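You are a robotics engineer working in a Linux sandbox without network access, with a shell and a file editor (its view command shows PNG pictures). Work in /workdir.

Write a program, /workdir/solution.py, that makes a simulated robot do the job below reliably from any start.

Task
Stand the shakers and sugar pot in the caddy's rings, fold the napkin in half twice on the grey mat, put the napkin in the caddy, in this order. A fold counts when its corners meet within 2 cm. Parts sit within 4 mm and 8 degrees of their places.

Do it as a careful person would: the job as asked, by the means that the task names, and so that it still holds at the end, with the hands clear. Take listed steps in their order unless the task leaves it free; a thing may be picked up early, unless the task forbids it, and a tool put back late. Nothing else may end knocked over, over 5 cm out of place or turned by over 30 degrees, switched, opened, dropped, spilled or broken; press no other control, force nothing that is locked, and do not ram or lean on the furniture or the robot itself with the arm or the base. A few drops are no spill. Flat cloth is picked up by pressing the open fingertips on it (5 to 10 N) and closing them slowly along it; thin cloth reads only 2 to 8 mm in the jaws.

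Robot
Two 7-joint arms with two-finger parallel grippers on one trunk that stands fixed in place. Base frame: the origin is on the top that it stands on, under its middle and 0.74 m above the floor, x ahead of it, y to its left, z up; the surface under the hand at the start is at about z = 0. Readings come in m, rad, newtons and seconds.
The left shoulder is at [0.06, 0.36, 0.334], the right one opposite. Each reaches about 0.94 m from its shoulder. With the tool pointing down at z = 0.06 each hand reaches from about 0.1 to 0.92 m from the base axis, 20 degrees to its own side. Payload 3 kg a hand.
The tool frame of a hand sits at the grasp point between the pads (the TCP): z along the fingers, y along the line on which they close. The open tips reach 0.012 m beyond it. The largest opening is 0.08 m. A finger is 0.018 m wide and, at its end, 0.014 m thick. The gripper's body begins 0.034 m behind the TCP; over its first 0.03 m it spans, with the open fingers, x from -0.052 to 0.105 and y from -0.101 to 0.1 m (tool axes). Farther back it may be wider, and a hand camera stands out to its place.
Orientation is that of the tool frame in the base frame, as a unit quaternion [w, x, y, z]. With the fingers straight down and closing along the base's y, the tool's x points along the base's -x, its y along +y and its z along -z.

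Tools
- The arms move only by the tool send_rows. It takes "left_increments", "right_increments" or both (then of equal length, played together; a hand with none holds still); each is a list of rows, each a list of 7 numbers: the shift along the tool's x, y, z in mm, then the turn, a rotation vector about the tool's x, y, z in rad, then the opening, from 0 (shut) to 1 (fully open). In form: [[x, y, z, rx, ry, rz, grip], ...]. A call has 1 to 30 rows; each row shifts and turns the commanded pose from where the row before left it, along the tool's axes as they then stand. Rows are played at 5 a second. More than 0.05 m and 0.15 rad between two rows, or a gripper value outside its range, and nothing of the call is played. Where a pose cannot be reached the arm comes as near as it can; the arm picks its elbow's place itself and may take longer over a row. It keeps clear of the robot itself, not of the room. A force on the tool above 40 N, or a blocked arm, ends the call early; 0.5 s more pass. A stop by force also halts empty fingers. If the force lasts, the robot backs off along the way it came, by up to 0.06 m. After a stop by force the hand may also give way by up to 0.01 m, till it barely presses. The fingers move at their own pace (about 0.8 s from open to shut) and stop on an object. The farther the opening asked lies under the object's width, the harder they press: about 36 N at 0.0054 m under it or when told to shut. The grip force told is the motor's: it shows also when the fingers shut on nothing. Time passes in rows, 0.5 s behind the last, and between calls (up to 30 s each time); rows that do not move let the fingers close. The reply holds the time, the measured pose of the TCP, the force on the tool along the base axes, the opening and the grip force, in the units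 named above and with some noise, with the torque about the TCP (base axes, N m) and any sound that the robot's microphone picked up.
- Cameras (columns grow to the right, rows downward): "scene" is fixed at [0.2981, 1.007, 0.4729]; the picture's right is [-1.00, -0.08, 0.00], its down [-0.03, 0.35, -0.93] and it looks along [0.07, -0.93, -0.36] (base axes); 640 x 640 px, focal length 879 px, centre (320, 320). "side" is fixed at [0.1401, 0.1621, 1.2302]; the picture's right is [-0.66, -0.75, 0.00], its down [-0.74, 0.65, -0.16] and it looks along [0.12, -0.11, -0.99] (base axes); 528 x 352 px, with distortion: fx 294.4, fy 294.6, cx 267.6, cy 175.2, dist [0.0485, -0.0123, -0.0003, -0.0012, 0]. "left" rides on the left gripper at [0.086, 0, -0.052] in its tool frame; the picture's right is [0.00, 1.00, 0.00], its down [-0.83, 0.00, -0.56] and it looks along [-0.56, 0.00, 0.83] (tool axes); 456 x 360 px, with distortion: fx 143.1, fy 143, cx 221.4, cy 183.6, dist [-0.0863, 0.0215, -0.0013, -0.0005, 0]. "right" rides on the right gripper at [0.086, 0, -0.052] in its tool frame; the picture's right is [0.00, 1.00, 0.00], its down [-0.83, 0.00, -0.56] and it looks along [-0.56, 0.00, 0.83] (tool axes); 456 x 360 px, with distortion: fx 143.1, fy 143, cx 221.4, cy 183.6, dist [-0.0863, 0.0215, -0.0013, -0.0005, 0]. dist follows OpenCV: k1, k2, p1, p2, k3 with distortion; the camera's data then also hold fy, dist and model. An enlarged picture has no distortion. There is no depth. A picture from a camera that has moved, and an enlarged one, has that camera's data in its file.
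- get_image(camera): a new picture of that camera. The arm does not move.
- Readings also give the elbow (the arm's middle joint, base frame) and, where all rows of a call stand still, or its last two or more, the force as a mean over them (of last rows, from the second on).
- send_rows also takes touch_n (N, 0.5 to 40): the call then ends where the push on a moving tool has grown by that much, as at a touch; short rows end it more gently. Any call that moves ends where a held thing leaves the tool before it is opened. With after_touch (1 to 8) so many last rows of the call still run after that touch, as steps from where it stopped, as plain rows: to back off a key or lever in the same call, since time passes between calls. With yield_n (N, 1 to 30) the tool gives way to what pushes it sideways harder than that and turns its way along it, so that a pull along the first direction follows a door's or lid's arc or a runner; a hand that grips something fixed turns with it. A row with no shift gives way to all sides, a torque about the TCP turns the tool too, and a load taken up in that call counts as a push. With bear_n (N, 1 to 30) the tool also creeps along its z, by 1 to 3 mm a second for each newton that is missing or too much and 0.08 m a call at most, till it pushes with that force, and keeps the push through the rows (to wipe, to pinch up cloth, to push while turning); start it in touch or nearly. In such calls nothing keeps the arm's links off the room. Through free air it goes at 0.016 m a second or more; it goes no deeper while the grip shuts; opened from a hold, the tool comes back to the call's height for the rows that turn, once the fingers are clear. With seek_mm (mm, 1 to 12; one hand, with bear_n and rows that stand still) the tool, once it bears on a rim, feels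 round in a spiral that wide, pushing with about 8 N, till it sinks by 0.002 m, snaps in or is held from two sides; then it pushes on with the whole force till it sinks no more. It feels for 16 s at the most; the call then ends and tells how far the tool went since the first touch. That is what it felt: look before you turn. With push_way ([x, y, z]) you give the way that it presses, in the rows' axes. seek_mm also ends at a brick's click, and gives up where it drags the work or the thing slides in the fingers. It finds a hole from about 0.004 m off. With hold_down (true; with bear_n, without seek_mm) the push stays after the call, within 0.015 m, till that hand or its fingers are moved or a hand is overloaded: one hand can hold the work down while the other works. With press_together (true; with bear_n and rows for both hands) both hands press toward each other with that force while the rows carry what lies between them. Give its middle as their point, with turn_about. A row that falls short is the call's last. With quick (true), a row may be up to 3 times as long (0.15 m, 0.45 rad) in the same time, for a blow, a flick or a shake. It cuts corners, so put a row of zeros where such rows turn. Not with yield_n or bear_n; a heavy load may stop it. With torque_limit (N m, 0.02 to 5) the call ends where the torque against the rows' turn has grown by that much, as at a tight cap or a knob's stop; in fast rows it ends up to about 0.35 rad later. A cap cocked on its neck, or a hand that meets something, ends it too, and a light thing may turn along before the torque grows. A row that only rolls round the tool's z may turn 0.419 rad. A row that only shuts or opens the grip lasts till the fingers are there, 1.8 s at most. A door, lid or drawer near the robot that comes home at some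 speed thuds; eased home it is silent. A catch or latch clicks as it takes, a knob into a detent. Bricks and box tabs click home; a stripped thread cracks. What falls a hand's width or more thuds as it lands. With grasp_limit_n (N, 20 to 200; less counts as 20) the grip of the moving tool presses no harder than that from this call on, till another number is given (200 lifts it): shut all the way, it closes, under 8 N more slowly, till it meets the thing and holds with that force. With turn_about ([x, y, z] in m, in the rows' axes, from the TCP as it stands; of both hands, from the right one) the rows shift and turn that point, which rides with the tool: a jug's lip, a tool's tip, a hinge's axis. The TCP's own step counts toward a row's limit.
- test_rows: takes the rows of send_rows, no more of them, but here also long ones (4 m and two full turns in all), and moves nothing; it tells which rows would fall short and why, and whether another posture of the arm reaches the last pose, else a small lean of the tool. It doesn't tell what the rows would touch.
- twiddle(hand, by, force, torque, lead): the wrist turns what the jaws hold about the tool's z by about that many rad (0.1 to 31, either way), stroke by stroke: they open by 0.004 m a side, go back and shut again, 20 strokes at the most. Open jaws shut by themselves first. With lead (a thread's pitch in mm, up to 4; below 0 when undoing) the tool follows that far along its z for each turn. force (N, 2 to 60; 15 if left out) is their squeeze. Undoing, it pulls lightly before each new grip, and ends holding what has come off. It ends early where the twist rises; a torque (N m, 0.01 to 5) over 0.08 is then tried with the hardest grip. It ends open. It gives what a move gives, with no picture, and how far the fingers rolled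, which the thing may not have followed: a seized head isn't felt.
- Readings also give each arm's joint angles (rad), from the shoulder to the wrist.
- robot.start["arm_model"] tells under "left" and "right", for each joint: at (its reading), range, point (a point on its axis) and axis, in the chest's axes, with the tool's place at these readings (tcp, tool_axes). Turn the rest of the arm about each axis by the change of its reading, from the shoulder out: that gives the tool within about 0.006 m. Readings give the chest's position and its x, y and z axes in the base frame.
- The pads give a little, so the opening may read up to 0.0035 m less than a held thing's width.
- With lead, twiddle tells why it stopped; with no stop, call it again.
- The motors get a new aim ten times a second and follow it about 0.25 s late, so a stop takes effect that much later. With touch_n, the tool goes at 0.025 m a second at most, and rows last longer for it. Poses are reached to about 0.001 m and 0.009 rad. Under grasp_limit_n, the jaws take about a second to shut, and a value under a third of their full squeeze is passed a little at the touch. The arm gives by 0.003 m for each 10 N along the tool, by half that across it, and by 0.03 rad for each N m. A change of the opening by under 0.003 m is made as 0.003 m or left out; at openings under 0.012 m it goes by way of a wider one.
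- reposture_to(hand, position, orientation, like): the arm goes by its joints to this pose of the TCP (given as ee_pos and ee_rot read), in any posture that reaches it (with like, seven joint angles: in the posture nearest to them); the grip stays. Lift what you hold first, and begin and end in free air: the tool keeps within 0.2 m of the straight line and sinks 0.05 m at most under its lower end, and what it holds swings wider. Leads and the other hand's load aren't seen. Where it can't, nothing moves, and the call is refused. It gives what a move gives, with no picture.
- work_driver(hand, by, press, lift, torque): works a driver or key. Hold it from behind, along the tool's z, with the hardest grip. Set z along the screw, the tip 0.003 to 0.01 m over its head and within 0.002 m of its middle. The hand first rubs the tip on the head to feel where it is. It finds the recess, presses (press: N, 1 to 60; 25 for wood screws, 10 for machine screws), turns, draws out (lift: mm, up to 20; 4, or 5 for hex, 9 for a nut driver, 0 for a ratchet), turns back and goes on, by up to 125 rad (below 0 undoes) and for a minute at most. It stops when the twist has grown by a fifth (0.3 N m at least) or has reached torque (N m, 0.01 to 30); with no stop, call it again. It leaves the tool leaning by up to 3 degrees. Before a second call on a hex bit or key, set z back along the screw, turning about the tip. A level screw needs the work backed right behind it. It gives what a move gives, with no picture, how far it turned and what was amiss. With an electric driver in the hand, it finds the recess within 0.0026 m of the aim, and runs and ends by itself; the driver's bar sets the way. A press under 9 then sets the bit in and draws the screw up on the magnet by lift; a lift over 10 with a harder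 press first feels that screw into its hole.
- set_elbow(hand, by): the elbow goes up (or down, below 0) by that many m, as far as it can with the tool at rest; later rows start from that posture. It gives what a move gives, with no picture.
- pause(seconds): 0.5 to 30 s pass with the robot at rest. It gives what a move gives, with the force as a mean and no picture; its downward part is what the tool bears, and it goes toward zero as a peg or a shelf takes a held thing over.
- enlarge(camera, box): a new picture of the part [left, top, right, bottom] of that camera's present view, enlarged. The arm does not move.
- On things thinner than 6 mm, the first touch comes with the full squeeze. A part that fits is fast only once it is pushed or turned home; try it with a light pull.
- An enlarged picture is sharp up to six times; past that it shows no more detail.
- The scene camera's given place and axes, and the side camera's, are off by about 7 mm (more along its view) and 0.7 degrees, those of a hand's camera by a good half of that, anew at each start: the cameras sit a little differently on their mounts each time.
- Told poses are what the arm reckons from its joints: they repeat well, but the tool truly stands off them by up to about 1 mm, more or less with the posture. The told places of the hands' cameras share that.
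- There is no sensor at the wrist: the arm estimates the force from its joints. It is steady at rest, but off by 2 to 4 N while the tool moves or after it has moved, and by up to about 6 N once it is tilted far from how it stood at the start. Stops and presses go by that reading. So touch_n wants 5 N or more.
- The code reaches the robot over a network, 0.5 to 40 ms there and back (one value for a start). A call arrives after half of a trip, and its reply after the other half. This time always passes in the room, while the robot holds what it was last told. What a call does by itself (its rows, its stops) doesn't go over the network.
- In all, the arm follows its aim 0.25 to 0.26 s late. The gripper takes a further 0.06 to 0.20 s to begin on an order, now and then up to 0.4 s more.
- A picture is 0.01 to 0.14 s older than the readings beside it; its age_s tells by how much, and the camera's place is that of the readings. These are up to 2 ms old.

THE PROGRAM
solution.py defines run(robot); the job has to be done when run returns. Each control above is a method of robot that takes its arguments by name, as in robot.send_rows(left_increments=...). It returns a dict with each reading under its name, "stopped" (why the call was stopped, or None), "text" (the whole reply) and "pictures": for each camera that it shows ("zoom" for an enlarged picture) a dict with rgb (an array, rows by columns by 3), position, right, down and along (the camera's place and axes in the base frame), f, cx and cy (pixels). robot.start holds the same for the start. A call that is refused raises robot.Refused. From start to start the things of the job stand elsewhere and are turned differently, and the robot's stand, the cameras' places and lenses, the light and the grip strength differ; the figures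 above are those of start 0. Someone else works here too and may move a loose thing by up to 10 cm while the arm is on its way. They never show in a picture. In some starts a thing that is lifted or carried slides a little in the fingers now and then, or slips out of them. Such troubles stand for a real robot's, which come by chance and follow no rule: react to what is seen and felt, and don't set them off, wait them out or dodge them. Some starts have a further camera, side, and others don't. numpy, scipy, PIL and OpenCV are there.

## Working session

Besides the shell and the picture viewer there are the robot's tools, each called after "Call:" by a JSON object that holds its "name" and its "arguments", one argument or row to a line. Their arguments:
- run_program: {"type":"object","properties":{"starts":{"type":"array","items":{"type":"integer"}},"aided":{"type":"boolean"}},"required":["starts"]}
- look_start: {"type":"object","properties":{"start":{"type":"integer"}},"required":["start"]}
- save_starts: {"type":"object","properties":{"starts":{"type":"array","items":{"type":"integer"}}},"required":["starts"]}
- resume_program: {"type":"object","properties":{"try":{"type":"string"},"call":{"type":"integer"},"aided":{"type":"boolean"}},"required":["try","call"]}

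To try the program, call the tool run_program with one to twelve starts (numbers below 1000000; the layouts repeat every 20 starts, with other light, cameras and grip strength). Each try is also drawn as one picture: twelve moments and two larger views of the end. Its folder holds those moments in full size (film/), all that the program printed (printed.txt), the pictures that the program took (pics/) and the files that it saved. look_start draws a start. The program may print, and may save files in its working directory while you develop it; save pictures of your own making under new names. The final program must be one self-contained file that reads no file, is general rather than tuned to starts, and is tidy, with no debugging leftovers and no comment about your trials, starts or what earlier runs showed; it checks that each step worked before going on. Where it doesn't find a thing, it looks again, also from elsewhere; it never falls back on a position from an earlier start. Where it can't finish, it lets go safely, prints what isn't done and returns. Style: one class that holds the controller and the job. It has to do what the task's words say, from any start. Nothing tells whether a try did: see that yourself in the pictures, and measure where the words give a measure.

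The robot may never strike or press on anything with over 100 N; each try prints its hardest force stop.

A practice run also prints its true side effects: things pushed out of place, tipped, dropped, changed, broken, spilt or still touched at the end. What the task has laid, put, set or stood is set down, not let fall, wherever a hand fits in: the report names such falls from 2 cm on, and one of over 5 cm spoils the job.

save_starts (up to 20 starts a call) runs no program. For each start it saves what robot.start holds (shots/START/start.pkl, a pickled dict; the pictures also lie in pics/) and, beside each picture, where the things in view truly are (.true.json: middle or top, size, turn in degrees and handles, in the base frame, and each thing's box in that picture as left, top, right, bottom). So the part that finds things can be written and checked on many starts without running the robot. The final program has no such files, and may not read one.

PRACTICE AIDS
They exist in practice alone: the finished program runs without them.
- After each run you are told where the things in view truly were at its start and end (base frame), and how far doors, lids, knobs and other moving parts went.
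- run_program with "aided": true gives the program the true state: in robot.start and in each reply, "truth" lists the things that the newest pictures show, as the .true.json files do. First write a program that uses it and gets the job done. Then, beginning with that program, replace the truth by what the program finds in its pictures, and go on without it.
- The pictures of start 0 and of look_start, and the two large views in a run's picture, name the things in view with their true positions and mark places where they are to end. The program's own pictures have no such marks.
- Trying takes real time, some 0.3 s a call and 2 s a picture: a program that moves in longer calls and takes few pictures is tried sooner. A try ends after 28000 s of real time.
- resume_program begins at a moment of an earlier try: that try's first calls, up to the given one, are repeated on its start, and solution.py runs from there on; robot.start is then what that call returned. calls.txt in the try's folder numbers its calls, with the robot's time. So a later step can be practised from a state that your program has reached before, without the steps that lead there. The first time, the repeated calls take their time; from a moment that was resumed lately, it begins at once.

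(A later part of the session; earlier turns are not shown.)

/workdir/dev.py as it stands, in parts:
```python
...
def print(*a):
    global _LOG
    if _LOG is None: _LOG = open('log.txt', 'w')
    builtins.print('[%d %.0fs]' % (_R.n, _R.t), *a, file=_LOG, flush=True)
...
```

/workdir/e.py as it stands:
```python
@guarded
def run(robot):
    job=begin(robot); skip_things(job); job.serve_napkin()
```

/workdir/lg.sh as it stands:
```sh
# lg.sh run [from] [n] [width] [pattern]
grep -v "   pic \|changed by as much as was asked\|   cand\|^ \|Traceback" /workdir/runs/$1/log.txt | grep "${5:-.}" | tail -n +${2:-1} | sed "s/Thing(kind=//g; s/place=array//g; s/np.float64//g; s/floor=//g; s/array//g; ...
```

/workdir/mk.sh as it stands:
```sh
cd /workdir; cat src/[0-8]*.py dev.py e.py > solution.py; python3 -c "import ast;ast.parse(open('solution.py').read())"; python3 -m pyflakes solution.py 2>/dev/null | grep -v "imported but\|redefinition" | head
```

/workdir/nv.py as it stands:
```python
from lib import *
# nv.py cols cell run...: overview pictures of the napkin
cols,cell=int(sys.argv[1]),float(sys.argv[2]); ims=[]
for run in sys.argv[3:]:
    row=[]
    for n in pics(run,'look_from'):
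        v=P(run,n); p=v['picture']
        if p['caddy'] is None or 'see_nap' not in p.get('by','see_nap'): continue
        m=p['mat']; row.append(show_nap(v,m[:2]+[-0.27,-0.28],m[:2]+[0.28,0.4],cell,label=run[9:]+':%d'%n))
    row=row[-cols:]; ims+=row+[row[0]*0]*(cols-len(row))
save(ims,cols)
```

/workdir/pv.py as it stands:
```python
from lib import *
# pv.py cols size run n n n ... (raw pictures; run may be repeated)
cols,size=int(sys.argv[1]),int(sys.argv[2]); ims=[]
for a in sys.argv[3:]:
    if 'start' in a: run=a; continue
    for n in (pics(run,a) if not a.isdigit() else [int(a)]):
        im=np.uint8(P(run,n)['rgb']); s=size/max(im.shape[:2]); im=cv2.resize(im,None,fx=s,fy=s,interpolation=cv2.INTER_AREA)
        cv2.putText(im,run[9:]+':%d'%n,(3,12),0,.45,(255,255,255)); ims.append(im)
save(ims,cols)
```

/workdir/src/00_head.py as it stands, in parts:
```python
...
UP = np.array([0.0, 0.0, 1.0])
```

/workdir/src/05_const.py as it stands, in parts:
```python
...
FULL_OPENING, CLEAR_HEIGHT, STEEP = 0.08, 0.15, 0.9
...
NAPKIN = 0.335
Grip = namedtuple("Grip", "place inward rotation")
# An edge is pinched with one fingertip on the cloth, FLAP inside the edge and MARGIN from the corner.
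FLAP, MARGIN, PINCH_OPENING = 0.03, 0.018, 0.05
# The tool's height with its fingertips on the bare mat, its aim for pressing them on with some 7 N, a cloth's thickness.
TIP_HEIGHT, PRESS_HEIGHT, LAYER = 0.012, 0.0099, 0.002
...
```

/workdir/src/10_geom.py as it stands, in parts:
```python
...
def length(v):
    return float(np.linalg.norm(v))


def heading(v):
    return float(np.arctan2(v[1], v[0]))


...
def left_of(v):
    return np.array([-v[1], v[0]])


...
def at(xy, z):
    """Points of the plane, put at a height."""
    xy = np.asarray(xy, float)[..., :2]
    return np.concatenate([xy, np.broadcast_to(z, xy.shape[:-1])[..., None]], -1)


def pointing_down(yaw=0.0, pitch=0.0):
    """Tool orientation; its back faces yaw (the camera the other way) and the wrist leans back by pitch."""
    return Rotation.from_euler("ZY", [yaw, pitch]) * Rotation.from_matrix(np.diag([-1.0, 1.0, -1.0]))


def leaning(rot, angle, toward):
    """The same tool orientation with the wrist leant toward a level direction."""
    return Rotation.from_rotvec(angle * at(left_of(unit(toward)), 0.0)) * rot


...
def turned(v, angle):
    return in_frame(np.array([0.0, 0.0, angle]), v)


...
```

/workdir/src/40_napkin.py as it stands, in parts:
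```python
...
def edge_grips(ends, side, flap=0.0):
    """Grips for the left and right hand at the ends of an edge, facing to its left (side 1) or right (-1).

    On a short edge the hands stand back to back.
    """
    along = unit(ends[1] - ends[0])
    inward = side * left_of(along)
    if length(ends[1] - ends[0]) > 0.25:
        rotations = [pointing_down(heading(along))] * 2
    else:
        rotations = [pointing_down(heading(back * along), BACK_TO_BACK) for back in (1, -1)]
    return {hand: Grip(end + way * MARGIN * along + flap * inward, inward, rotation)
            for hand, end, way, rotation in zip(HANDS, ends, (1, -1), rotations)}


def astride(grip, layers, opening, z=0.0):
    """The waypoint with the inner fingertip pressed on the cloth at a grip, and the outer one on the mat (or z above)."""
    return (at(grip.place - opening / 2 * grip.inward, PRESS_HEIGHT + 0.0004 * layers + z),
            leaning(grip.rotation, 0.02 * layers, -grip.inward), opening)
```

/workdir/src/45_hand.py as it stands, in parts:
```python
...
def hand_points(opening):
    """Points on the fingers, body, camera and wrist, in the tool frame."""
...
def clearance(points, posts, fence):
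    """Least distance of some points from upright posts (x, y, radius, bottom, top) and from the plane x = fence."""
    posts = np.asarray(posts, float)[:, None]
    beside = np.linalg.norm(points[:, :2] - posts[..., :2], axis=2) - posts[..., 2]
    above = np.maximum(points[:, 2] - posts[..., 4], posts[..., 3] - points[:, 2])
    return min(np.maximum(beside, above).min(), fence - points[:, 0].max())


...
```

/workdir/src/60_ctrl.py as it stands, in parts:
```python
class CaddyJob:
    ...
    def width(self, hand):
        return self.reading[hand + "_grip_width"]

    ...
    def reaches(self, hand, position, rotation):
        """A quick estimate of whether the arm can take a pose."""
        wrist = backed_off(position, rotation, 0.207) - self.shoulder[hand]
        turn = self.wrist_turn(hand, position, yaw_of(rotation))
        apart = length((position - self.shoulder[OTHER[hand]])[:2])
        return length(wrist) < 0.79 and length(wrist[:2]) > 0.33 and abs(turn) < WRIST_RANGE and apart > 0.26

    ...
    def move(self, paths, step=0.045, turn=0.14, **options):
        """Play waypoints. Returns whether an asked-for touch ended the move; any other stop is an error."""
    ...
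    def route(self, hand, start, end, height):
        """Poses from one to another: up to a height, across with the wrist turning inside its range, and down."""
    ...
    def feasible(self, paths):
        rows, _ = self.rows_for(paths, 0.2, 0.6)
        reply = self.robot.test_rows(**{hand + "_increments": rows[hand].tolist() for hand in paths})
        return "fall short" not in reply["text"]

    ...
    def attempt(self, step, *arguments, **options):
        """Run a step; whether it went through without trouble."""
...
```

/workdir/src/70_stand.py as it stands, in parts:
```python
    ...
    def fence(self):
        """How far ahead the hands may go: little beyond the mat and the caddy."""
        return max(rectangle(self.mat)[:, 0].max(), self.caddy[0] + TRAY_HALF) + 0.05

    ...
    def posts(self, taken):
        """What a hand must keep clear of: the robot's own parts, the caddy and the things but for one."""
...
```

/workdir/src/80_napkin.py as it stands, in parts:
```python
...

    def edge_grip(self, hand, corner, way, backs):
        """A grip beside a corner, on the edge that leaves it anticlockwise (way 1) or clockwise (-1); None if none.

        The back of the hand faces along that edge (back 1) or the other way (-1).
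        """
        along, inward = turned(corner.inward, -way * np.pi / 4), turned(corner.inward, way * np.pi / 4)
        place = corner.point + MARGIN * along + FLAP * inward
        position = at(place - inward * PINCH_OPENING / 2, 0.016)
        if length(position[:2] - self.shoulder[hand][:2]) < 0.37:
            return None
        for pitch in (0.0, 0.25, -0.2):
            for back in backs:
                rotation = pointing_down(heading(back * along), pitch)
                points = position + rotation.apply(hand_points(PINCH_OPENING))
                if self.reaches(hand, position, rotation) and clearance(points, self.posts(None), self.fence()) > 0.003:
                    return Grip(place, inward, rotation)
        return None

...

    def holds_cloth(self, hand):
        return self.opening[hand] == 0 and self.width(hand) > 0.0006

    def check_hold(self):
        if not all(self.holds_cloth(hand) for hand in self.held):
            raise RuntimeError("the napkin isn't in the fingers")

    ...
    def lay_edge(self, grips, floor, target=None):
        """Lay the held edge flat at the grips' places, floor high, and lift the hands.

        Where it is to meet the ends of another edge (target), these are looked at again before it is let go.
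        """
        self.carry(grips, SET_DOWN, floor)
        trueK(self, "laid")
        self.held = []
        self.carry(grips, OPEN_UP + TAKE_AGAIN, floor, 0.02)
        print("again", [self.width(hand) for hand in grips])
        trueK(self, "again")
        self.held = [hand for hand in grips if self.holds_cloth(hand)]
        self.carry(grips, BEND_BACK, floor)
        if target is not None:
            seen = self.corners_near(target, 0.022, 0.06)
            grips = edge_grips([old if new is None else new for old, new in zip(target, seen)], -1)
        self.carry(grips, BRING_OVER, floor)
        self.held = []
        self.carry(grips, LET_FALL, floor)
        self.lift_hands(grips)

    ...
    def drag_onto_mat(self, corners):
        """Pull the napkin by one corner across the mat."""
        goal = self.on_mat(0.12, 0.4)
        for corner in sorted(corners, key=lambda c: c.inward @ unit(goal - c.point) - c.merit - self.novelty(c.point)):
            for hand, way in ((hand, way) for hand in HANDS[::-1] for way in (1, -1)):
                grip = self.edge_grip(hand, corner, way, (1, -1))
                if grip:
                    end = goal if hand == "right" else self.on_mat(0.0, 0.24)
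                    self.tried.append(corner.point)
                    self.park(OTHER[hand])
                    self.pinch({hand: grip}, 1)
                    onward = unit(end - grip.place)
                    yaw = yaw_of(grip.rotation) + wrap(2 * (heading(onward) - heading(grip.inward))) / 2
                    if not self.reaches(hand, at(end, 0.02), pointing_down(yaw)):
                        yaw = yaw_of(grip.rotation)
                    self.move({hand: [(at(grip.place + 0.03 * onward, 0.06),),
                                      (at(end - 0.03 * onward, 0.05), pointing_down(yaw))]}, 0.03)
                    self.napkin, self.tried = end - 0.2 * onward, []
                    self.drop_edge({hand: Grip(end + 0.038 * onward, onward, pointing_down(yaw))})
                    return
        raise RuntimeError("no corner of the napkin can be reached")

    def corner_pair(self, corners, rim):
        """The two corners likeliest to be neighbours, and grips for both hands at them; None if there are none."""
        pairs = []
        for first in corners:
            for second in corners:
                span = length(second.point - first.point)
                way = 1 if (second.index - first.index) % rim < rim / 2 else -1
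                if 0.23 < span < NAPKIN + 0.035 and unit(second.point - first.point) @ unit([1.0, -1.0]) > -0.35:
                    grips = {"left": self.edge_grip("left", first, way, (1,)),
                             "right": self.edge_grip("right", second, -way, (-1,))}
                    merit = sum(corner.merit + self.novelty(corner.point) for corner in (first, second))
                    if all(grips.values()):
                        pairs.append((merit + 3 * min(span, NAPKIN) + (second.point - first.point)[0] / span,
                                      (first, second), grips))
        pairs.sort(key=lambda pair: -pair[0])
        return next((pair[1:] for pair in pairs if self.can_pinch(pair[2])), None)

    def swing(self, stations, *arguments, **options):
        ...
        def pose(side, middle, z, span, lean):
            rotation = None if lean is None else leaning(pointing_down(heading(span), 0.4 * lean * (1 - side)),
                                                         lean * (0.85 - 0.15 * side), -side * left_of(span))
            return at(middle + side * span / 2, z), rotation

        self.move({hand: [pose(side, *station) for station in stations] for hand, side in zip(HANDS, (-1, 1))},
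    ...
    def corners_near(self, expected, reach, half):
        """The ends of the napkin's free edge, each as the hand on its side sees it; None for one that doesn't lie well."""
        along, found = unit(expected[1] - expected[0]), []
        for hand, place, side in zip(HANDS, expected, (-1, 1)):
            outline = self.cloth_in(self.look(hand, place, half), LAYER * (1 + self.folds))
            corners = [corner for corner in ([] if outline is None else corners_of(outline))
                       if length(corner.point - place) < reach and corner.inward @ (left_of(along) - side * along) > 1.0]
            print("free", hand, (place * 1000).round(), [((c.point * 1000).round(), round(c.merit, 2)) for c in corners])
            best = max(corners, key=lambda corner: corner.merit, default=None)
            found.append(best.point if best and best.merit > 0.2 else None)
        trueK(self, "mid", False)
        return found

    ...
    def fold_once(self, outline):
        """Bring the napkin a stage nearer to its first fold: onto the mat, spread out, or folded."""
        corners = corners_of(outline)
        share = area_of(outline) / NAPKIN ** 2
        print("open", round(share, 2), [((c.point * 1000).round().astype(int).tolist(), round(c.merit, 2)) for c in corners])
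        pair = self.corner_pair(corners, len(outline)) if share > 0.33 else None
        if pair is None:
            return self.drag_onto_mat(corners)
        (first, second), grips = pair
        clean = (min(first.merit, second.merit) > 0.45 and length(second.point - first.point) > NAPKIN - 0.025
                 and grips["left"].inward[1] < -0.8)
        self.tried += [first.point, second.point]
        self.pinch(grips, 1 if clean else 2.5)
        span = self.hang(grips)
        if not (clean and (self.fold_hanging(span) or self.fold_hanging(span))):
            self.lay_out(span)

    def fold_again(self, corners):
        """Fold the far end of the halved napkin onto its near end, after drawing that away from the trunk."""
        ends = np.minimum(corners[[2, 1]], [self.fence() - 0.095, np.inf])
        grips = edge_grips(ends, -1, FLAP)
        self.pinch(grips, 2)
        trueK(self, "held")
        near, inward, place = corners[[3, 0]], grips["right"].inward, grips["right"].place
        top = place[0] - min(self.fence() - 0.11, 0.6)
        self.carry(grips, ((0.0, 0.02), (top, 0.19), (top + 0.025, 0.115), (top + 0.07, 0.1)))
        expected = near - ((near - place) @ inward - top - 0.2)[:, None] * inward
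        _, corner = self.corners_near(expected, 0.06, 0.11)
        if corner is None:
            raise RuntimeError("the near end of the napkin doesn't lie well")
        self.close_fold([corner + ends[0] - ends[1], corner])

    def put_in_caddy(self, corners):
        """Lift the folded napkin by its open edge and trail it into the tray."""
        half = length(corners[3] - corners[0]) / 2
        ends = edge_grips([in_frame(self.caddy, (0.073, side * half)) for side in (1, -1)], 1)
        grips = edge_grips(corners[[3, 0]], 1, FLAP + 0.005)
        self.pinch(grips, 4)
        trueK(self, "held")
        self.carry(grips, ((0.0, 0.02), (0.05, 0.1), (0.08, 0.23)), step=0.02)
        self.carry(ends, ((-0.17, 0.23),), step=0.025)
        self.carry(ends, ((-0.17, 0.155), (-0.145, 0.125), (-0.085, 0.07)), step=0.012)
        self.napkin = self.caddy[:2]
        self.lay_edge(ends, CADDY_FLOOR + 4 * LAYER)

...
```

```bash
cd /workdir && for s in 1 2 5 9 16 13; do echo "== $s"; sh lg.sh 062_start$s 1 80 230 | grep -v "^Runtime" | tail -5; done; for s in 7 3; do echo "== $s"; sh lg.sh 062_start$s 1 80 170 | grep -v "KEEP\|tray" | tail -n 30 | cut -d']' -f2-; done
```

```text
== 1
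[30 56s] open 0.8 [([254,-418],(0.86)),([547,-457],(0.25)),([552,-146],(0.76)),([297,-91],(0.73))]
[33 66s] press [((0.0136),9.4),((0.0134),4.0)]
[34 66s] pinch [(([ 0.3089,-0.1246, 0.0248]),0.0022),(([ 0.5405,-0.1803, 0.0245]),0.0014)]
[35 69s] >> swing left hand out of reach,approached as far as the arm can: row 9 (row 9: the arm would meet the other arm; short by 0.01 m and 0.017 rad)
[35 69s] Trouble: an arm fell short of its aim
== 2
[30 57s] open 0.78 [([254,-411],(0.89)),([541,-455],(0.45)),([545,-151],(0.18)),([296,-85],(0.72))]
[33 66s] press [((0.0143),7.4),((0.0142),9.3)]
[34 68s] pinch [(([ 0.3088,-0.1175, 0.0251]),0.0016),(([ 0.5273,-0.181 , 0.0246]),0.0078)]
[35 70s] >> swing left hand out of reach,approached as far as the arm can: row 7 (row 7: the arm would meet the other arm; short by 0.01 m and 0.017 rad)
[35 70s] Trouble: an arm fell short of its aim
== 5
[31 62s] open 0.78 [([253,-402],(0.79)),([531,-433],(0.59)),([531,-108],(0.74)),([273,-72],(0.73))]
[34 71s] press [((0.0132),9.3),((0.0133),5.3)]
[35 72s] pinch [(([ 0.2879,-0.1049, 0.0245]),0.002),(([ 0.5198,-0.1418, 0.0252]),0.0016)]
[36 75s] >> swing left hand out of reach,approached as far as the arm can: row 8 (row 8: the arm would meet the other arm; short by 0.01 m and 0.017 rad)
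[36 75s] Trouble: an arm fell short of its aim
== 9
[30 56s] open 0.77 [([261,-410],(0.86)),([550,-439],(0.69)),([532,-116],(0.73)),([274,-86],(0.75))]
[33 66s] press [((0.014),11.0),((0.0185),7.9)]
[34 67s] pinch [(([ 0.2892,-0.1179, 0.0243]),0.0022),(([ 0.5255,-0.151 , 0.0252]),0.0016)]
[35 70s] >> swing left hand out of reach,approached as far as the arm can: row 9 (row 9: the arm would meet the other arm; short by 0.019 m and 0.035 rad)
[35 70s] Trouble: an arm fell short of its aim
== 16
[50 109s] pinch [(([ 0.5083,-0.1842, 0.0242]),0.0),(([ 0.461 ,-0.4 , 0.0245]),0.0029)]
[51 113s] press [((0.0138),4.9)]
[52 114s] pinch [(([ 0.4962,-0.1832, 0.0249]),0.0016)]
[53 120s] >> swing left hand out of reach,approached as far as the arm can: row 16 (row 16: the arm would meet the other arm; short by 0.009 m and 0.07 rad)
[53 120s] Trouble: an arm fell short of its aim
== 13
[34 68s] Trouble: stopped in row 2 (right hand): the held thing left the tool; the commanded pose is now the measured one
[34 68s] pinch [(([ 0.253 ,-0.1684, 0.0247]),0.0),(([ 0.4923,-0.2298, 0.0243]),0.0)]
[35 72s] press [((0.0136),6.7),((0.0133),8.7)]
[36 73s] pinch [(([ 0.2499,-0.1803, 0.0245]),0.002),(([ 0.4951,-0.2405, 0.0248]),0.0)]
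[36 73s] Trouble: the napkin isn't in the fingers
== 7
 press [((0.0137),9.3),((0.0132),4.2)]
 pinch [(([ 0.2989,-0.0717, 0.0245]),0.0023),(([ 0.5965,-0.075 , 0.0243]),0.0018)]
 span [0.2964 0.0005] [[-0.3,0.4,-1.3],[-1.0,0.3,-1.2]]
 free left [ 261. -257.] [(([ 250.,-259.]),(0.81))]
 free right [ 596. -256.] [(([ 580.,-250.]),(0.7))]
 K mid [[246,-247,11],[255,-126,97],[585,-124,101],[576,-240,14]] open 0.54
 K laid [[246,-252,11],[252,-221,8],[579,-211,11],[578,-237,14]] open 0.49
 again [0.0016,0.0018]
 K again [[246,-258,7],[253,-239,16],[581,-232,14],[579,-244,7]] open 0.51
 free left [ 250. -259.] [(([ 255.,-269.]),(0.77))]
 free right [ 580. -250.] [(([ 592.,-250.]),(0.15))]
 K mid [[246,-256,11],[252,-182,27],[579,-173,26],[578,-238,14]] open 0.49
 K seen1 [[246,-258,8],[254,-255,8],[584,-241,9],[580,-242,8]] open 0.51
 shape 1 [[242,-261],[590,-249],[601,-78],[245,-94]] [13. 3. 21. 0.] 0.943
 press [((0.0153),9.4),((0.0148),7.6)]
 pinch [(([ 0.5697,-0.0935, 0.0243]),0.0018),(([ 0.5609,-0.2285, 0.0247]),0.0018)]
 K held [[252,-249,9],[260,-246,9],[561,-236,24],[573,-237,4]] open 0.49
 free left [ 408. -104.] [(([377.,-86.]),(0.49))]
 free right [ 397. -271.] [(([ 389.,-248.]),(0.78))]
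 K mid [[390,-248,9],[397,-245,9],[528,-235,111],[587,-74,1]] open 0.34
 K laid [[390,-250,4],[397,-246,5],[427,-240,25],[571,-80,6]] open 0.29
 again [0.0008,0.0016]
 K again [[386,-248,8],[393,-244,8],[409,-237,19],[566,-75,7]] open 0.3
 free left [400. -78.] []
 free right [ 389. -248.] [(([ 386.,-245.]),(0.89))]
 K mid [[385,-248,8],[392,-244,7],[466,-243,30],[562,-73,5]] open 0.3
 K seen2 [[385,-249,7],[392,-244,7],[399,-239,6],[562,-73,6]] open 0.3
 shape 2 [[381,-252],[581,-209],[556,-71],[370,-83]] [ 37. -28. 19. 2.] 1.061
 Trouble: bad fold
RuntimeError: bad fold
== 3
 span [ 0.2999 -0.0003] [[4.6,-0.1,-0.4],[-1.3,1.7,0.0]]
 free left [ 265. -255.] [(([ 250.,-247.]),(0.74))]
 free right [ 600. -255.] [(([ 584.,-249.]),(0.78))]
 K mid [[592,-125,98],[253,-125,96],[247,-242,3],[578,-241,12]] open 0.54
 K laid [[586,-211,9],[250,-209,7],[246,-243,3],[577,-239,12]] open 0.5
 again [0.0016,0.0018]
 K again [[586,-229,13],[251,-228,16],[246,-244,1],[578,-245,5]] open 0.51
 free left [ 250. -247.] [(([ 250.,-247.]),(0.62))]
 free right [ 584. -249.] [(([ 592.,-249.]),(0.34))]
 K mid [[586,-172,24],[252,-171,27],[246,-244,3],[578,-239,12]] open 0.5
 K seen1 [[591,-241,9],[251,-244,7],[246,-243,1],[578,-243,7]] open 0.51
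 shape 1 [[249,-247],[596,-244],[588,-76],[241,-82]] [12. 1. 12. -3.] 0.97
 press [((0.0153),7.2),((0.0147),8.2)]
 >> attempt stopped in row 2 (left hand): the held thing left the tool; the commanded pose is now the measured one
 Trouble: stopped in row 2 (left hand): the held thing left the tool; the commanded pose is now the measured one
 pinch [(([ 0.5579,-0.0957, 0.0245]),0.0016),(([ 0.5649,-0.227 , 0.0238]),0.0016)]
 K held [[566,-247,23],[254,-243,7],[249,-242,1],[578,-243,4]] open 0.49
 free left [392. -75.] [(([359.,-91.]),(0.29))]
 free right [ 400. -240.] [(([ 381.,-251.]),(0.7))]
 K mid [[531,-249,110],[384,-249,7],[379,-249,1],[626,-85,7]] open 0.36
 K laid [[418,-251,24],[380,-255,7],[377,-254,1],[568,-70,2]] open 0.32
 again [0.0016,0.0]
 K again [[403,-247,4],[381,-257,6],[378,-256,1],[548,-52,4]] open 0.32
 free left [373. -83.] []
 free right [ 381. -251.] [(([ 382.,-260.]),(0.88))]
 K mid [[416,-241,27],[382,-258,7],[378,-257,1],[556,-51,6]] open 0.32
 K seen2 [[402,-242,3],[382,-258,7],[378,-257,1],[556,-51,7]] open 0.32
 shape 2 [[383,-259],[559,-209],[560,-54],[332,-103]] [ 15. -12. 65. -3.] 1.063
 Trouble: bad fold
RuntimeError: bad fold
```

```bash
cd /workdir && python3 pv.py 4 300 062_start7 corners_near 062_start3 corners_near
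```

```text
(no output)
```

View /workdir/v/m.png

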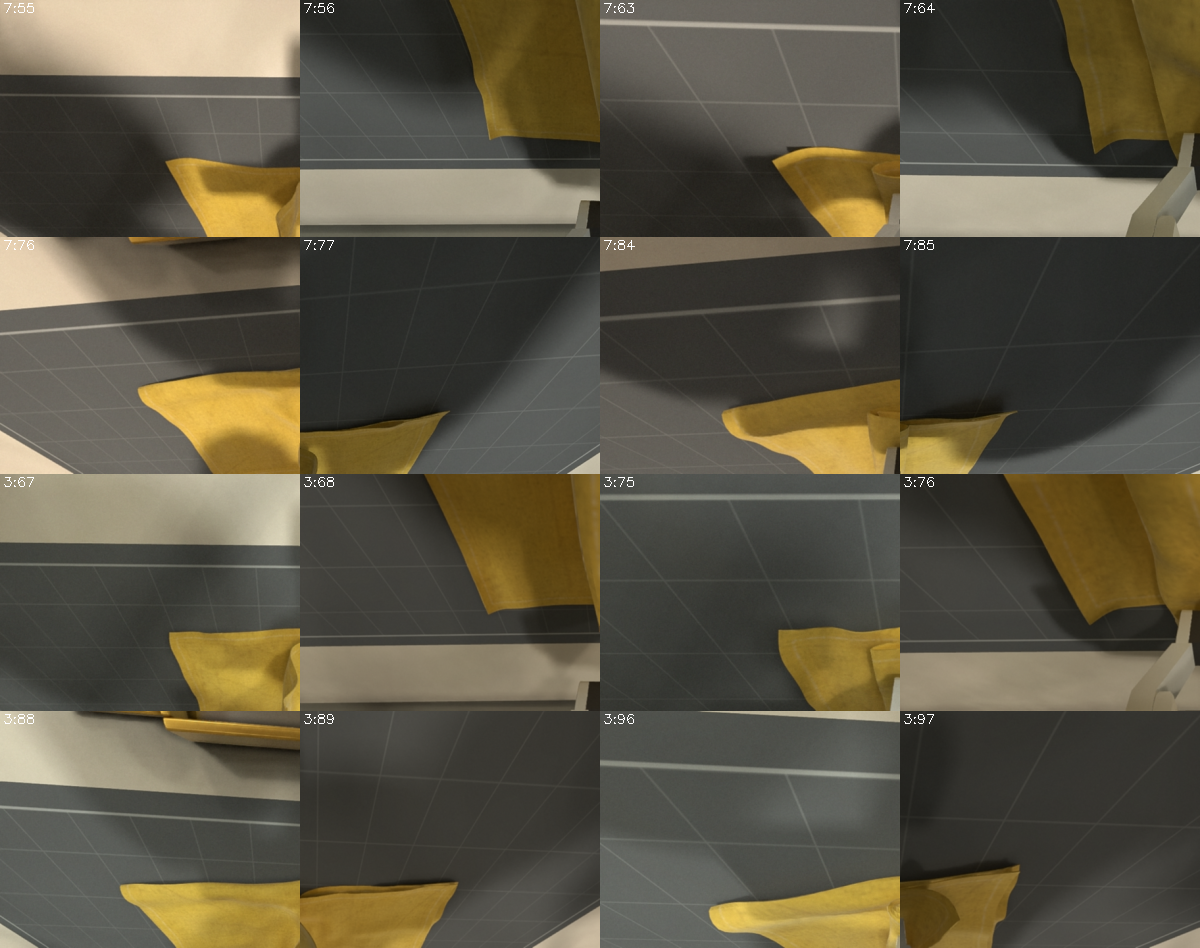

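```bash
cd /workdir && python3 nv.py 3 0.0016 062_start13 062_start16 062_start2 >/dev/null; sh lg.sh 062_start16 1 80 200 | grep -v "^Runtime" | head -16; sh lg.sh 062_start13 1 80 200 | head -9
```

```text
[22 37s] K seen0 [[219,187,1],[190,31,1],[351,22,1],[353,205,1]] open 0.3
[22 37s] open 0.29 [([192,33],(0.59)),([254,3],(0.19)),([381,28],(0.61)),([374,141],(0.27)),([353,201],(0.74)),([166,183],(0.65))]
[24 44s] press [((0.0141),10.6)]
[25 45s] pinch [(([0.3562,0.0518,0.0243]),0.0016)]
[31 58s] K seen0 [[276,-73,6],[253,-404,1],[500,-432,1],[510,-111,2]] open 0.78
[31 58s] open 0.77 [([253,-403],(0.81)),([535,-437],(0.62)),([275,-73],(0.66)),([513,-116],0.0)]
[32 58s] test left hand would fall short: row 8 (row 8: the arm would meet the other arm; short by 0.012 m and 0.0 rad; anot
[35 68s] press [((0.0144),5.6),((0.0139),7.1)]
[36 69s] pinch [(([ 0.4819,-0.1312, 0.0251]),0.0032),(([ 0.5032,-0.4195, 0.0254]),0.0022)]
[38 74s] span [ 0.3077 -0.0005] [[4.4,1.4,-0.3],[-3.5,0.4,1.3]]
[46 98s] K seen0 [[198,-163,1],[542,-166,1],[490,-397,1],[281,-198,1]] open 0.52
[46 98s] open 0.5 [([226,-279],(0.72)),([540,-170],(0.62)),([199,-164],(0.89)),([492,-418],0.0)]
[49 108s] press [((0.0139),5.0),((0.0156),14.3)]
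[50 109s] >> attempt stopped in row 2 (left hand): the held thing left the tool; the commanded pose is now the measured one
[50 109s] Trouble: stopped in row 2 (left hand): the held thing left the tool; the commanded pose is now the measured one
[50 109s] pinch [(([ 0.5083,-0.1842, 0.0242]),0.0),(([ 0.461 ,-0.4 , 0.0245]),0.0029)]
[21 37s] K seen0 [[169,137,1],[140,-19,1],[301,-28,1],[303,155,1]] open 0.3
[21 37s] open 0.29 [([141,-17],(0.55)),([332,-21],(0.53)),([324,92],(0.25)),([303,153],(0.76)),([116,134],(0.73))]
[23 44s] press [((0.0139),12.2)]
[24 45s] pinch [(([0.3064,0.0035,0.0245]),0.002)]
[30 58s] K seen0 [[242,-138,5],[202,-465,1],[473,-512,1],[504,-195,1]] open 0.81
[30 58s] open 0.8 [([202,-462],(0.85)),([494,-514],(0.14)),([504,-196],(0.64)),([240,-135],(0.66))]
[33 67s] press [((0.0134),10.5),((0.0133),9.1)]
[34 68s] >> attempt stopped in row 2 (right hand): the held thing left the tool; the commanded pose is now the measured one
[34 68s] Trouble: stopped in row 2 (right hand): the held thing left the tool; the commanded pose is now the measured one
```

View /workdir/v/m.png

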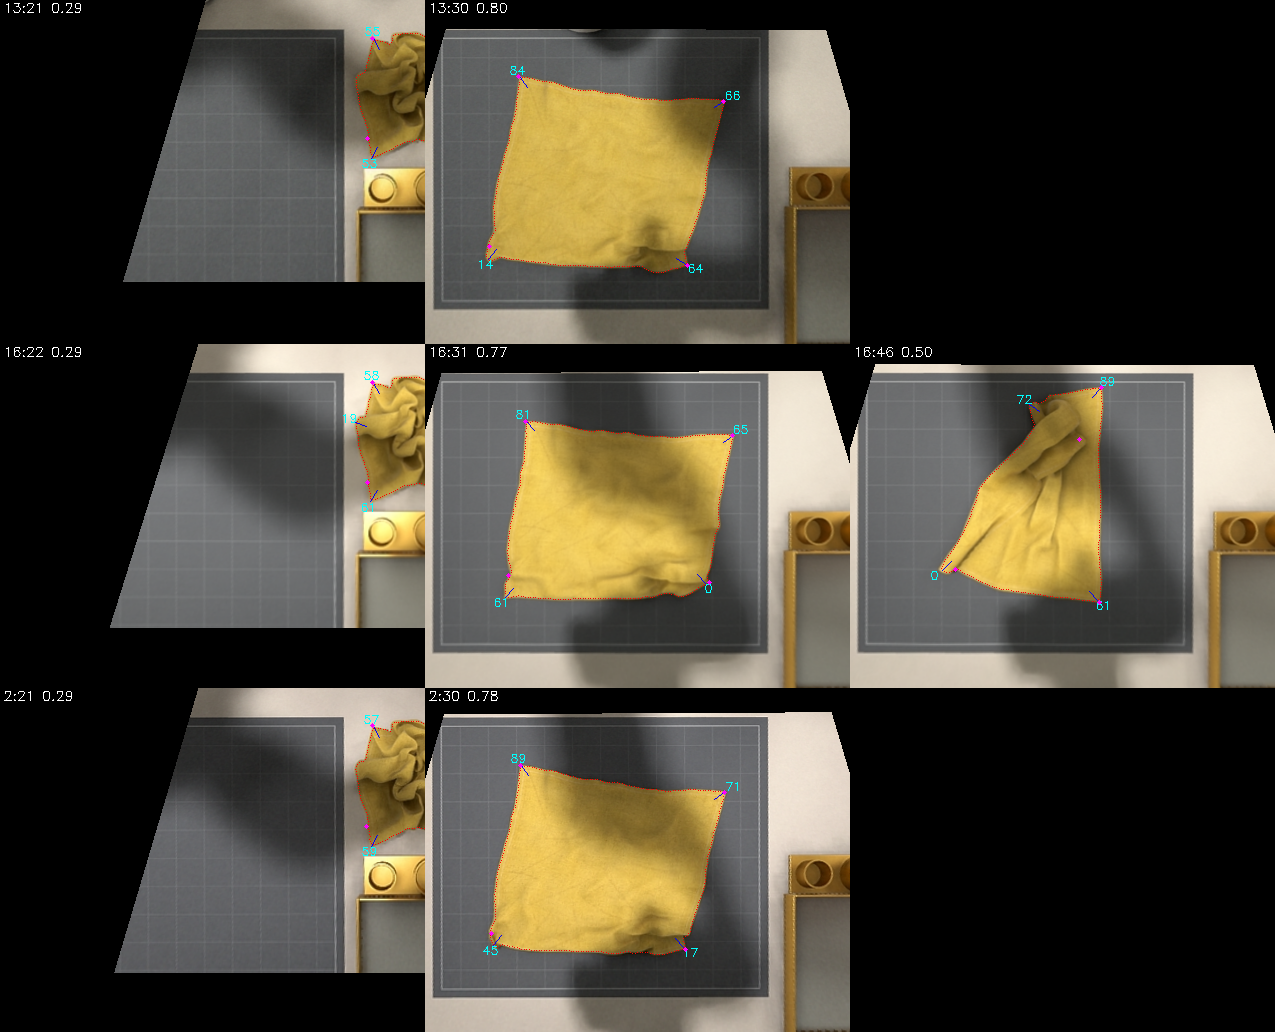

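```bash
cd /workdir && python3 - <<'E'
def rep(a,b):
    global s
    assert s.count(a)==1,(s.count(a),a); s=s.replace(a,b)
p='src/05_const.py'; s=open(p).read()
rep('Grip = namedtuple("Grip", "place inward rotation")','Grip = namedtuple("Grip", "place inward rotation flap", defaults=(0.0,))')
rep('''# An edge is pinched with one fingertip on the cloth, FLAP inside the edge and MARGIN from the corner.
FLAP, MARGIN, PINCH_OPENING = 0.03, 0.018, 0.05''','''# An edge is pinched MARGIN from the corner, with one fingertip FLAP inside the edge and the other RUN_UP outside it.
MARGIN, FLAP, RUN_UP = 0.018, 0.03, 0.02''')
open(p,'w').write(s)
p='src/40_napkin.py'; s=open(p).read()
rep('Grip(end + way * MARGIN * along + flap * inward, inward, rotation)','Grip(end + way * MARGIN * along + flap * inward, inward, rotation, flap)')
i=s.index('def astride')
s=s[:i]+'''def deepened(grip, by):
    return grip._replace(place=grip.place + by * grip.inward, flap=grip.flap + by)


def astride(grip, layers=1, part=1.0, z=0.0):
    """The waypoint with the inner fingertip pressed on the cloth, and the outer one on the mat a part of its way off."""
    opening, askew = part * (grip.flap + RUN_UP), abs(grip.rotation.apply([0.007, 0.0, 0.0])[2])
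    return (at(grip.place - opening / 2 * grip.inward, PRESS_HEIGHT + 0.0004 * layers + askew + z),
            leaning(grip.rotation, 0.02 * layers, -grip.inward), opening)
'''
open(p,'w').write(s)
p='src/80_napkin.py'; s=open(p).read()
i=s.index('    def edge_grip('); j=s.index('    def holds_cloth')
s=s[:i]+'''    def edge_grip(self, hand, corner, way, backs, pitches=(0.0, 0.25, -0.2)):
        """A grip beside a corner, on the edge that leaves it anticlockwise (way 1) or clockwise (-1); None if none.

        The back of the hand faces along that edge (back 1) or the other way (-1).
        """
        along, inward = turned(corner.inward, -way * np.pi / 4), turned(corner.inward, way * np.pi / 4)
        for pitch in pitches:
            for back in backs:
                grip = Grip(corner.point + MARGIN * along + FLAP * inward, inward,
                            pointing_down(heading(back * along), pitch), FLAP)
                position, rotation, opening = astride(grip, z=0.004)
                points = position + rotation.apply(hand_points(opening))
                if (length(position[:2] - self.shoulder[hand][:2]) > 0.37 and self.reaches(hand, position, rotation)
                        and clearance(points, self.posts(None), self.fence()) > 0.003):
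                    return grip
        return None

    def way_to(self, hand, grip):
        """Poses from where the hand is to above a grip; the turning is done a little short of it."""
        position, rotation, opening = astride(grip, z=0.07)
        return [(*pose, opening) for pose in self.route(hand, self.pose(hand), (position - [0.015, 0.0, 0.0], rotation),
                                                        CLEAR_HEIGHT)]

    def can_pinch(self, grips):
        return self.feasible({hand: self.way_to(hand, grip) + [astride(grip), (at(grip.place, 0.18),)]
                              for hand, grip in grips.items()})

    def pinch(self, grips, layers=1):
        """Pick up an edge; a hand that misses it tries again farther in."""
        self.move({hand: self.way_to(hand, grip) for hand, grip in grips.items()})
        for deeper in (0.0, 0.012):
            missing = {hand: deepened(grip, deeper) for hand, grip in grips.items() if not self.holds_cloth(hand)}
            if missing:
                self.close_on_edge(missing, layers)
        self.held = list(grips)
        self.check_hold()

    def close_on_edge(self, grips, layers):
        """Press the open fingertips down astride an edge and bring the outer one slowly to the inner one."""
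        down, left = [(1.0, z) for z in (0.04, 0.03, 0.02, 0.008, 0.003, 0.0, 0.0, 0.0)], 1.0
        for _ in range(3):
            closing = [(part, 0.0) for part in np.linspace(left, 0, 2 + int(10 * left))[1:]]
            if self.attempt(self.move, {hand: [astride(grip, layers, *station) for station in down + closing]
                                        for hand, grip in grips.items()}, grasp_limit_n=200):
                break
            down, left = [], min(1.0, max(self.width(hand) / (grip.flap + RUN_UP) for hand, grip in grips.items()))
        print("press", [(self.position(hand)[2], self.reading[hand + "_ft_force"][2]) for hand in grips])
        self.opening.update(dict.fromkeys(grips, 0.0))
        self.attempt(self.move, {hand: [(self.position(hand) + z * UP,) for z in (0.006, 0.014)] for hand in grips})
        print("pinch", [(self.position(hand), self.width(hand)) for hand in grips])

'''+s[j:]
rep('self.pinch({hand: grip}, 1)','self.pinch({hand: grip})')
rep('''                    grips = {"left": self.edge_grip("left", first, way, (1,)),
                             "right": self.edge_grip("right", second, -way, (-1,))}
''','''                    apart = np.interp(span, (0.23, 0.29), (0.2, 0.0))
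                    grips = {"left": self.edge_grip("left", first, way, (1,), (-apart, 0.0, 0.25)),
                             "right": self.edge_grip("right", second, -way, (-1,), (apart, 0.25, -0.2))}
''')
rep('''if 0.23 < span < NAPKIN''','''if 0.21 < span < NAPKIN''')
rep('''            rotation = None if lean is None else leaning(pointing_down(heading(span), 0.4 * lean * (1 - side)),
                                                         lean * (0.85 - 0.15 * side), -side * left_of(span))
            return at(middle + side * span / 2, z), rotation
''','''            if lean is None:
                return at(middle + side * span / 2, z), None
            pitch = lean * (side < 0) * np.interp(middle[1] - self.shoulder["right"][1], (0.07, 0.22), (0.8, 0.0))
            return (at(middle + side * span / 2, z),
                    leaning(pointing_down(heading(span), pitch), lean * (0.85 - 0.15 * side), -side * left_of(span)))
''')
rep('''        self.pinch(grips, 1 if clean else 2.5)
''','''        grips = {hand: deepened(grip, 0.0 if clean else 0.005) for hand, grip in grips.items()}
        self.pinch(grips)
''')
rep('''grips = edge_grips(ends, -1, FLAP)''','''grips = edge_grips(ends, -1, FLAP + 0.007)''')
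rep('''self.fence() - 0.095''','''self.fence() - 0.092''')
rep('''edge_grips(corners[[3, 0]], 1, FLAP + 0.005)''','''edge_grips(corners[[3, 0]], 1, FLAP + 0.01)''')
rep('''LAYER * (1 + self.folds))
            corners =''','''0.007)
            corners =''')
rep('''            seen = self.corners_near(target, 0.022, 0.06)
            grips = edge_grips([old if new is None else new for old, new in zip(target, seen)], -1)
''','''            seen, inward = self.corners_near(target, 0.022, 0.06), grips["left"].inward
            grips = edge_grips([old if new is None else old + (new - old) @ inward * inward
                                for old, new in zip(target, seen)], -1)
''')
open(p,'w').write(s)
E
grep -n PINCH_OPENING src/*.py; sh mk.sh
```

```text
(no output)
```

Call:
{"name": "run_program", "arguments": {
  "starts": [1,2,5,7,13,16,3,9],
  "aided": true
}}

```text
start 1: the program ran to its end; ended at 217 s after 109 calls; force stops 2, the hardest at 41 N; side effects: none; picture: runs/063_start1/film.png
truly, at the start (base frame, m): shaker middle [0.232, 0.28, 0.037], turned 112.0 degrees; shaker middle [0.421, 0.312, 0.037], turned 122.0 degrees; sugar pot middle [0.34, 0.346, 0.037], turned 117.0 degrees; napkin middle [0.276, 0.108, 0.014], its own corners [[0.219, 0.187, 0.001], [0.19, 0.031, 0.001], [0.351, 0.022, 0.001], [0.353, 0.205, 0.001]], 30% lying open; grey mat top [0.4, -0.285, 0.0], turned 90.0 degrees; caddy top [0.575, 0.125, 0.005], turned 90.0 degrees; caddy middle [0.544, 0.125, 0.013], turned 90.0 degrees
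truly, at the end (base frame, m): shaker middle [0.232, 0.28, 0.037], turned 112.0 degrees; shaker middle [0.421, 0.312, 0.037], turned 122.0 degrees; sugar pot middle [0.34, 0.346, 0.037], turned 117.0 degrees; napkin middle [0.577, 0.137, 0.015], its own corners [[0.654, 0.056, 0.028], [0.663, 0.071, 0.013], [0.663, 0.055, 0.023], [0.554, 0.203, 0.006]], 24% lying open; grey mat top [0.4, -0.285, 0.0], turned 90.0 degrees; caddy top [0.575, 0.125, 0.005], turned 90.0 degrees; caddy middle [0.544, 0.125, 0.013], turned 90.0 degrees

start 2: the program ran to its end; ended at 229 s after 109 calls; force stops 3, the hardest at 40 N; side effects: none; picture: runs/063_start2/film.png
truly, at the start (base frame, m): shaker middle [0.093, 0.122, 0.037], turned 121.0 degrees; shaker middle [0.362, 0.236, 0.037], turned 91.0 degrees; sugar pot middle [0.284, 0.255, 0.037], turned 125.0 degrees; napkin middle [0.276, 0.108, 0.014], its own corners [[0.219, 0.187, 0.001], [0.19, 0.031, 0.001], [0.351, 0.022, 0.001], [0.353, 0.205, 0.001]], 30% lying open; grey mat top [0.4, -0.285, 0.0], turned 90.0 degrees; caddy top [0.575, 0.125, 0.005], turned 90.0 degrees; caddy middle [0.544, 0.125, 0.013], turned 90.0 degrees
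truly, at the end (base frame, m): shaker middle [0.093, 0.122, 0.037], turned 121.0 degrees; shaker middle [0.362, 0.236, 0.037], turned 91.0 degrees; sugar pot middle [0.284, 0.255, 0.037], turned 125.0 degrees; napkin middle [0.559, 0.146, 0.016], its own corners [[0.486, 0.153, 0.03], [0.501, 0.157, 0.025], [0.636, 0.026, 0.012], [0.582, 0.175, 0.005]], 25% lying open; grey mat top [0.4, -0.285, 0.0], turned 90.0 degrees; caddy top [0.575, 0.125, 0.005], turned 90.0 degrees; caddy middle [0.544, 0.125, 0.013], turned 90.0 degrees

start 5: the program ran to its end; ended at 262 s after 124 calls; force stops 1, the hardest at 40 N; side effects: none; picture: runs/063_start5/film.png
truly, at the start (base frame, m): shaker middle [0.239, 0.242, 0.037], turned 112.0 degrees; shaker middle [0.349, 0.246, 0.037], turned 105.0 degrees; sugar pot middle [0.331, 0.344, 0.037], turned 70.0 degrees; napkin middle [0.276, 0.108, 0.014], its own corners [[0.219, 0.187, 0.001], [0.19, 0.031, 0.001], [0.351, 0.022, 0.001], [0.353, 0.205, 0.001]], 30% lying open; grey mat top [0.4, -0.285, 0.0], turned 90.0 degrees; caddy top [0.575, 0.125, 0.005], turned 90.0 degrees; caddy middle [0.544, 0.125, 0.013], turned 90.0 degrees
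truly, at the end (base frame, m): shaker middle [0.239, 0.242, 0.037], turned 112.0 degrees; shaker middle [0.349, 0.246, 0.037], turned 105.0 degrees; sugar pot middle [0.331, 0.344, 0.037], turned 70.0 degrees; napkin middle [0.566, 0.118, 0.019], its own corners [[0.641, 0.049, 0.033], [0.494, 0.189, 0.008], [0.62, 0.025, 0.009], [0.641, 0.04, 0.021]], 24% lying open; grey mat top [0.4, -0.285, 0.0], turned 90.0 degrees; caddy top [0.575, 0.125, 0.005], turned 90.0 degrees; caddy middle [0.544, 0.125, 0.013], turned 90.0 degrees

start 7: the program ran to its end; ended at 214 s after 108 calls; force stops 2, the hardest at 40 N; side effects: none; picture: runs/063_start7/film.png
truly, at the start (base frame, m): shaker middle [0.125, 0.198, 0.037], turned 65.0 degrees; shaker middle [0.417, 0.291, 0.037], turned 123.0 degrees; sugar pot middle [0.284, 0.267, 0.037], turned 100.0 degrees; napkin middle [0.276, 0.108, 0.014], its own corners [[0.219, 0.187, 0.001], [0.19, 0.031, 0.001], [0.351, 0.022, 0.001], [0.353, 0.205, 0.001]], 30% lying open; grey mat top [0.4, -0.285, 0.0], turned 90.0 degrees; caddy top [0.575, 0.125, 0.005], turned 90.0 degrees; caddy middle [0.544, 0.125, 0.013], turned 90.0 degrees
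truly, at the end (base frame, m): shaker middle [0.125, 0.198, 0.037], turned 65.0 degrees; shaker middle [0.417, 0.291, 0.037], turned 123.0 degrees; sugar pot middle [0.284, 0.267, 0.037], turned 100.0 degrees; napkin middle [0.575, 0.132, 0.01], its own corners [[0.634, 0.044, 0.027], [0.655, 0.07, 0.024], [0.658, 0.039, 0.014], [0.559, 0.178, 0.006]], 27% lying open; grey mat top [0.4, -0.285, 0.0], turned 90.0 degrees; caddy top [0.575, 0.125, 0.005], turned 90.0 degrees; caddy middle [0.544, 0.125, 0.013], turned 90.0 degrees

start 13: the program ran to its end; ended at 77 s after 35 calls; force stops 0; side effects: spring napkin is still touched; picture: runs/063_start13/film.png
truly, at the start (base frame, m): shaker middle [0.132, 0.218, 0.037], turned 95.0 degrees; shaker middle [0.311, 0.205, 0.037], turned 75.0 degrees; sugar pot middle [0.24, 0.234, 0.037], turned 127.0 degrees; napkin middle [0.226, 0.058, 0.014], its own corners [[0.169, 0.137, 0.001], [0.14, -0.019, 0.001], [0.301, -0.028, 0.001], [0.303, 0.155, 0.001]], 30% lying open; grey mat top [0.35, -0.335, 0.0], turned 90.0 degrees; caddy top [0.525, 0.075, 0.005], turned 90.0 degrees; caddy middle [0.494, 0.075, 0.013], turned 90.0 degrees
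truly, at the end (base frame, m): shaker middle [0.132, 0.218, 0.037], turned 95.0 degrees; shaker middle [0.311, 0.205, 0.037], turned 75.0 degrees; sugar pot middle [0.24, 0.234, 0.037], turned 127.0 degrees; napkin middle [0.406, -0.152, 0.114], its own corners [[0.245, -0.126, 0.249], [0.249, -0.231, 0.001], [0.505, -0.225, 0.001], [0.531, -0.142, 0.269]], 35% lying open; grey mat top [0.35, -0.335, 0.0], turned 90.0 degrees; caddy top [0.525, 0.075, 0.005], turned 90.0 degrees; caddy middle [0.494, 0.075, 0.013], turned 90.0 degrees
EXC RuntimeError: an arm fell short of its aim

start 16: the program ran to its end; ended at 73 s after 37 calls; force stops 1, the hardest at 40 N; side effects: spring napkin is still touched; picture: runs/063_start16/film.png
truly, at the start (base frame, m): shaker middle [0.283, 0.231, 0.037], turned 97.0 degrees; shaker middle [0.336, 0.282, 0.037], turned 86.0 degrees; sugar pot middle [0.38, 0.358, 0.037], turned 58.0 degrees; napkin middle [0.276, 0.108, 0.014], its own corners [[0.219, 0.187, 0.001], [0.19, 0.031, 0.001], [0.351, 0.022, 0.001], [0.353, 0.205, 0.001]], 30% lying open; grey mat top [0.4, -0.285, 0.0], turned 90.0 degrees; caddy top [0.575, 0.125, 0.005], turned 90.0 degrees; caddy middle [0.544, 0.125, 0.013], turned 90.0 degrees
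truly, at the end (base frame, m): shaker middle [0.283, 0.231, 0.037], turned 97.0 degrees; shaker middle [0.336, 0.282, 0.037], turned 86.0 degrees; sugar pot middle [0.38, 0.358, 0.037], turned 58.0 degrees; napkin middle [0.449, -0.094, 0.124], its own corners [[0.28, -0.074, 0.261], [0.305, -0.152, 0.001], [0.558, -0.158, 0.001], [0.472, -0.055, 0.235]], 24% lying open; grey mat top [0.4, -0.285, 0.0], turned 90.0 degrees; caddy top [0.575, 0.125, 0.005], turned 90.0 degrees; caddy middle [0.544, 0.125, 0.013], turned 90.0 degrees
EXC RuntimeError: an arm fell short of its aim

start 3: the program ran to its end; ended at 225 s after 111 calls; force stops 1, the hardest at 40 N; side effects: none; picture: runs/063_start3/film.png
truly, at the start (base frame, m): shaker middle [0.132, 0.166, 0.037], turned 78.0 degrees; shaker middle [0.346, 0.255, 0.037], turned 122.0 degrees; sugar pot middle [0.369, 0.358, 0.037], turned 122.0 degrees; napkin middle [0.276, 0.108, 0.014], its own corners [[0.219, 0.187, 0.001], [0.19, 0.031, 0.001], [0.351, 0.022, 0.001], [0.353, 0.205, 0.001]], 30% lying open; grey mat top [0.4, -0.285, 0.0], turned 90.0 degrees; caddy top [0.575, 0.125, 0.005], turned 90.0 degrees; caddy middle [0.544, 0.125, 0.013], turned 90.0 degrees
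truly, at the end (base frame, m): shaker middle [0.132, 0.166, 0.037], turned 78.0 degrees; shaker middle [0.346, 0.255, 0.037], turned 122.0 degrees; sugar pot middle [0.369, 0.358, 0.037], turned 122.0 degrees; napkin middle [0.575, 0.127, 0.012], its own corners [[0.644, 0.052, 0.013], [0.655, 0.058, 0.016], [0.663, 0.042, 0.006], [0.576, 0.158, 0.006]], 26% lying open; grey mat top [0.4, -0.285, 0.0], turned 90.0 degrees; caddy top [0.575, 0.125, 0.005], turned 90.0 degrees; caddy middle [0.544, 0.125, 0.013], turned 90.0 degrees

start 9: the program ran to its end; ended at 222 s after 110 calls; force stops 3, the hardest at 40 N; side effects: none; picture: runs/063_start9/film.png
truly, at the start (base frame, m): shaker middle [0.17, 0.244, 0.037], turned 77.0 degrees; shaker middle [0.234, 0.257, 0.037], turned 87.0 degrees; sugar pot middle [0.266, 0.326, 0.037], turned 115.0 degrees; napkin middle [0.276, 0.108, 0.014], its own corners [[0.219, 0.187, 0.001], [0.19, 0.031, 0.001], [0.351, 0.022, 0.001], [0.353, 0.205, 0.001]], 30% lying open; grey mat top [0.4, -0.285, 0.0], turned 90.0 degrees; caddy top [0.575, 0.125, 0.005], turned 90.0 degrees; caddy middle [0.544, 0.125, 0.013], turned 90.0 degrees
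truly, at the end (base frame, m): shaker middle [0.17, 0.244, 0.037], turned 77.0 degrees; shaker middle [0.234, 0.257, 0.037], turned 87.0 degrees; sugar pot middle [0.266, 0.326, 0.037], turned 115.0 degrees; napkin middle [0.536, 0.158, 0.021], its own corners [[0.464, 0.208, 0.036], [0.491, 0.193, 0.023], [0.623, 0.047, 0.009], [0.542, 0.193, 0.013]], 25% lying open; grey mat top [0.4, -0.285, 0.0], turned 90.0 degrees; caddy top [0.575, 0.125, 0.005], turned 90.0 degrees; caddy middle [0.544, 0.125, 0.013], turned 90.0 degrees
```

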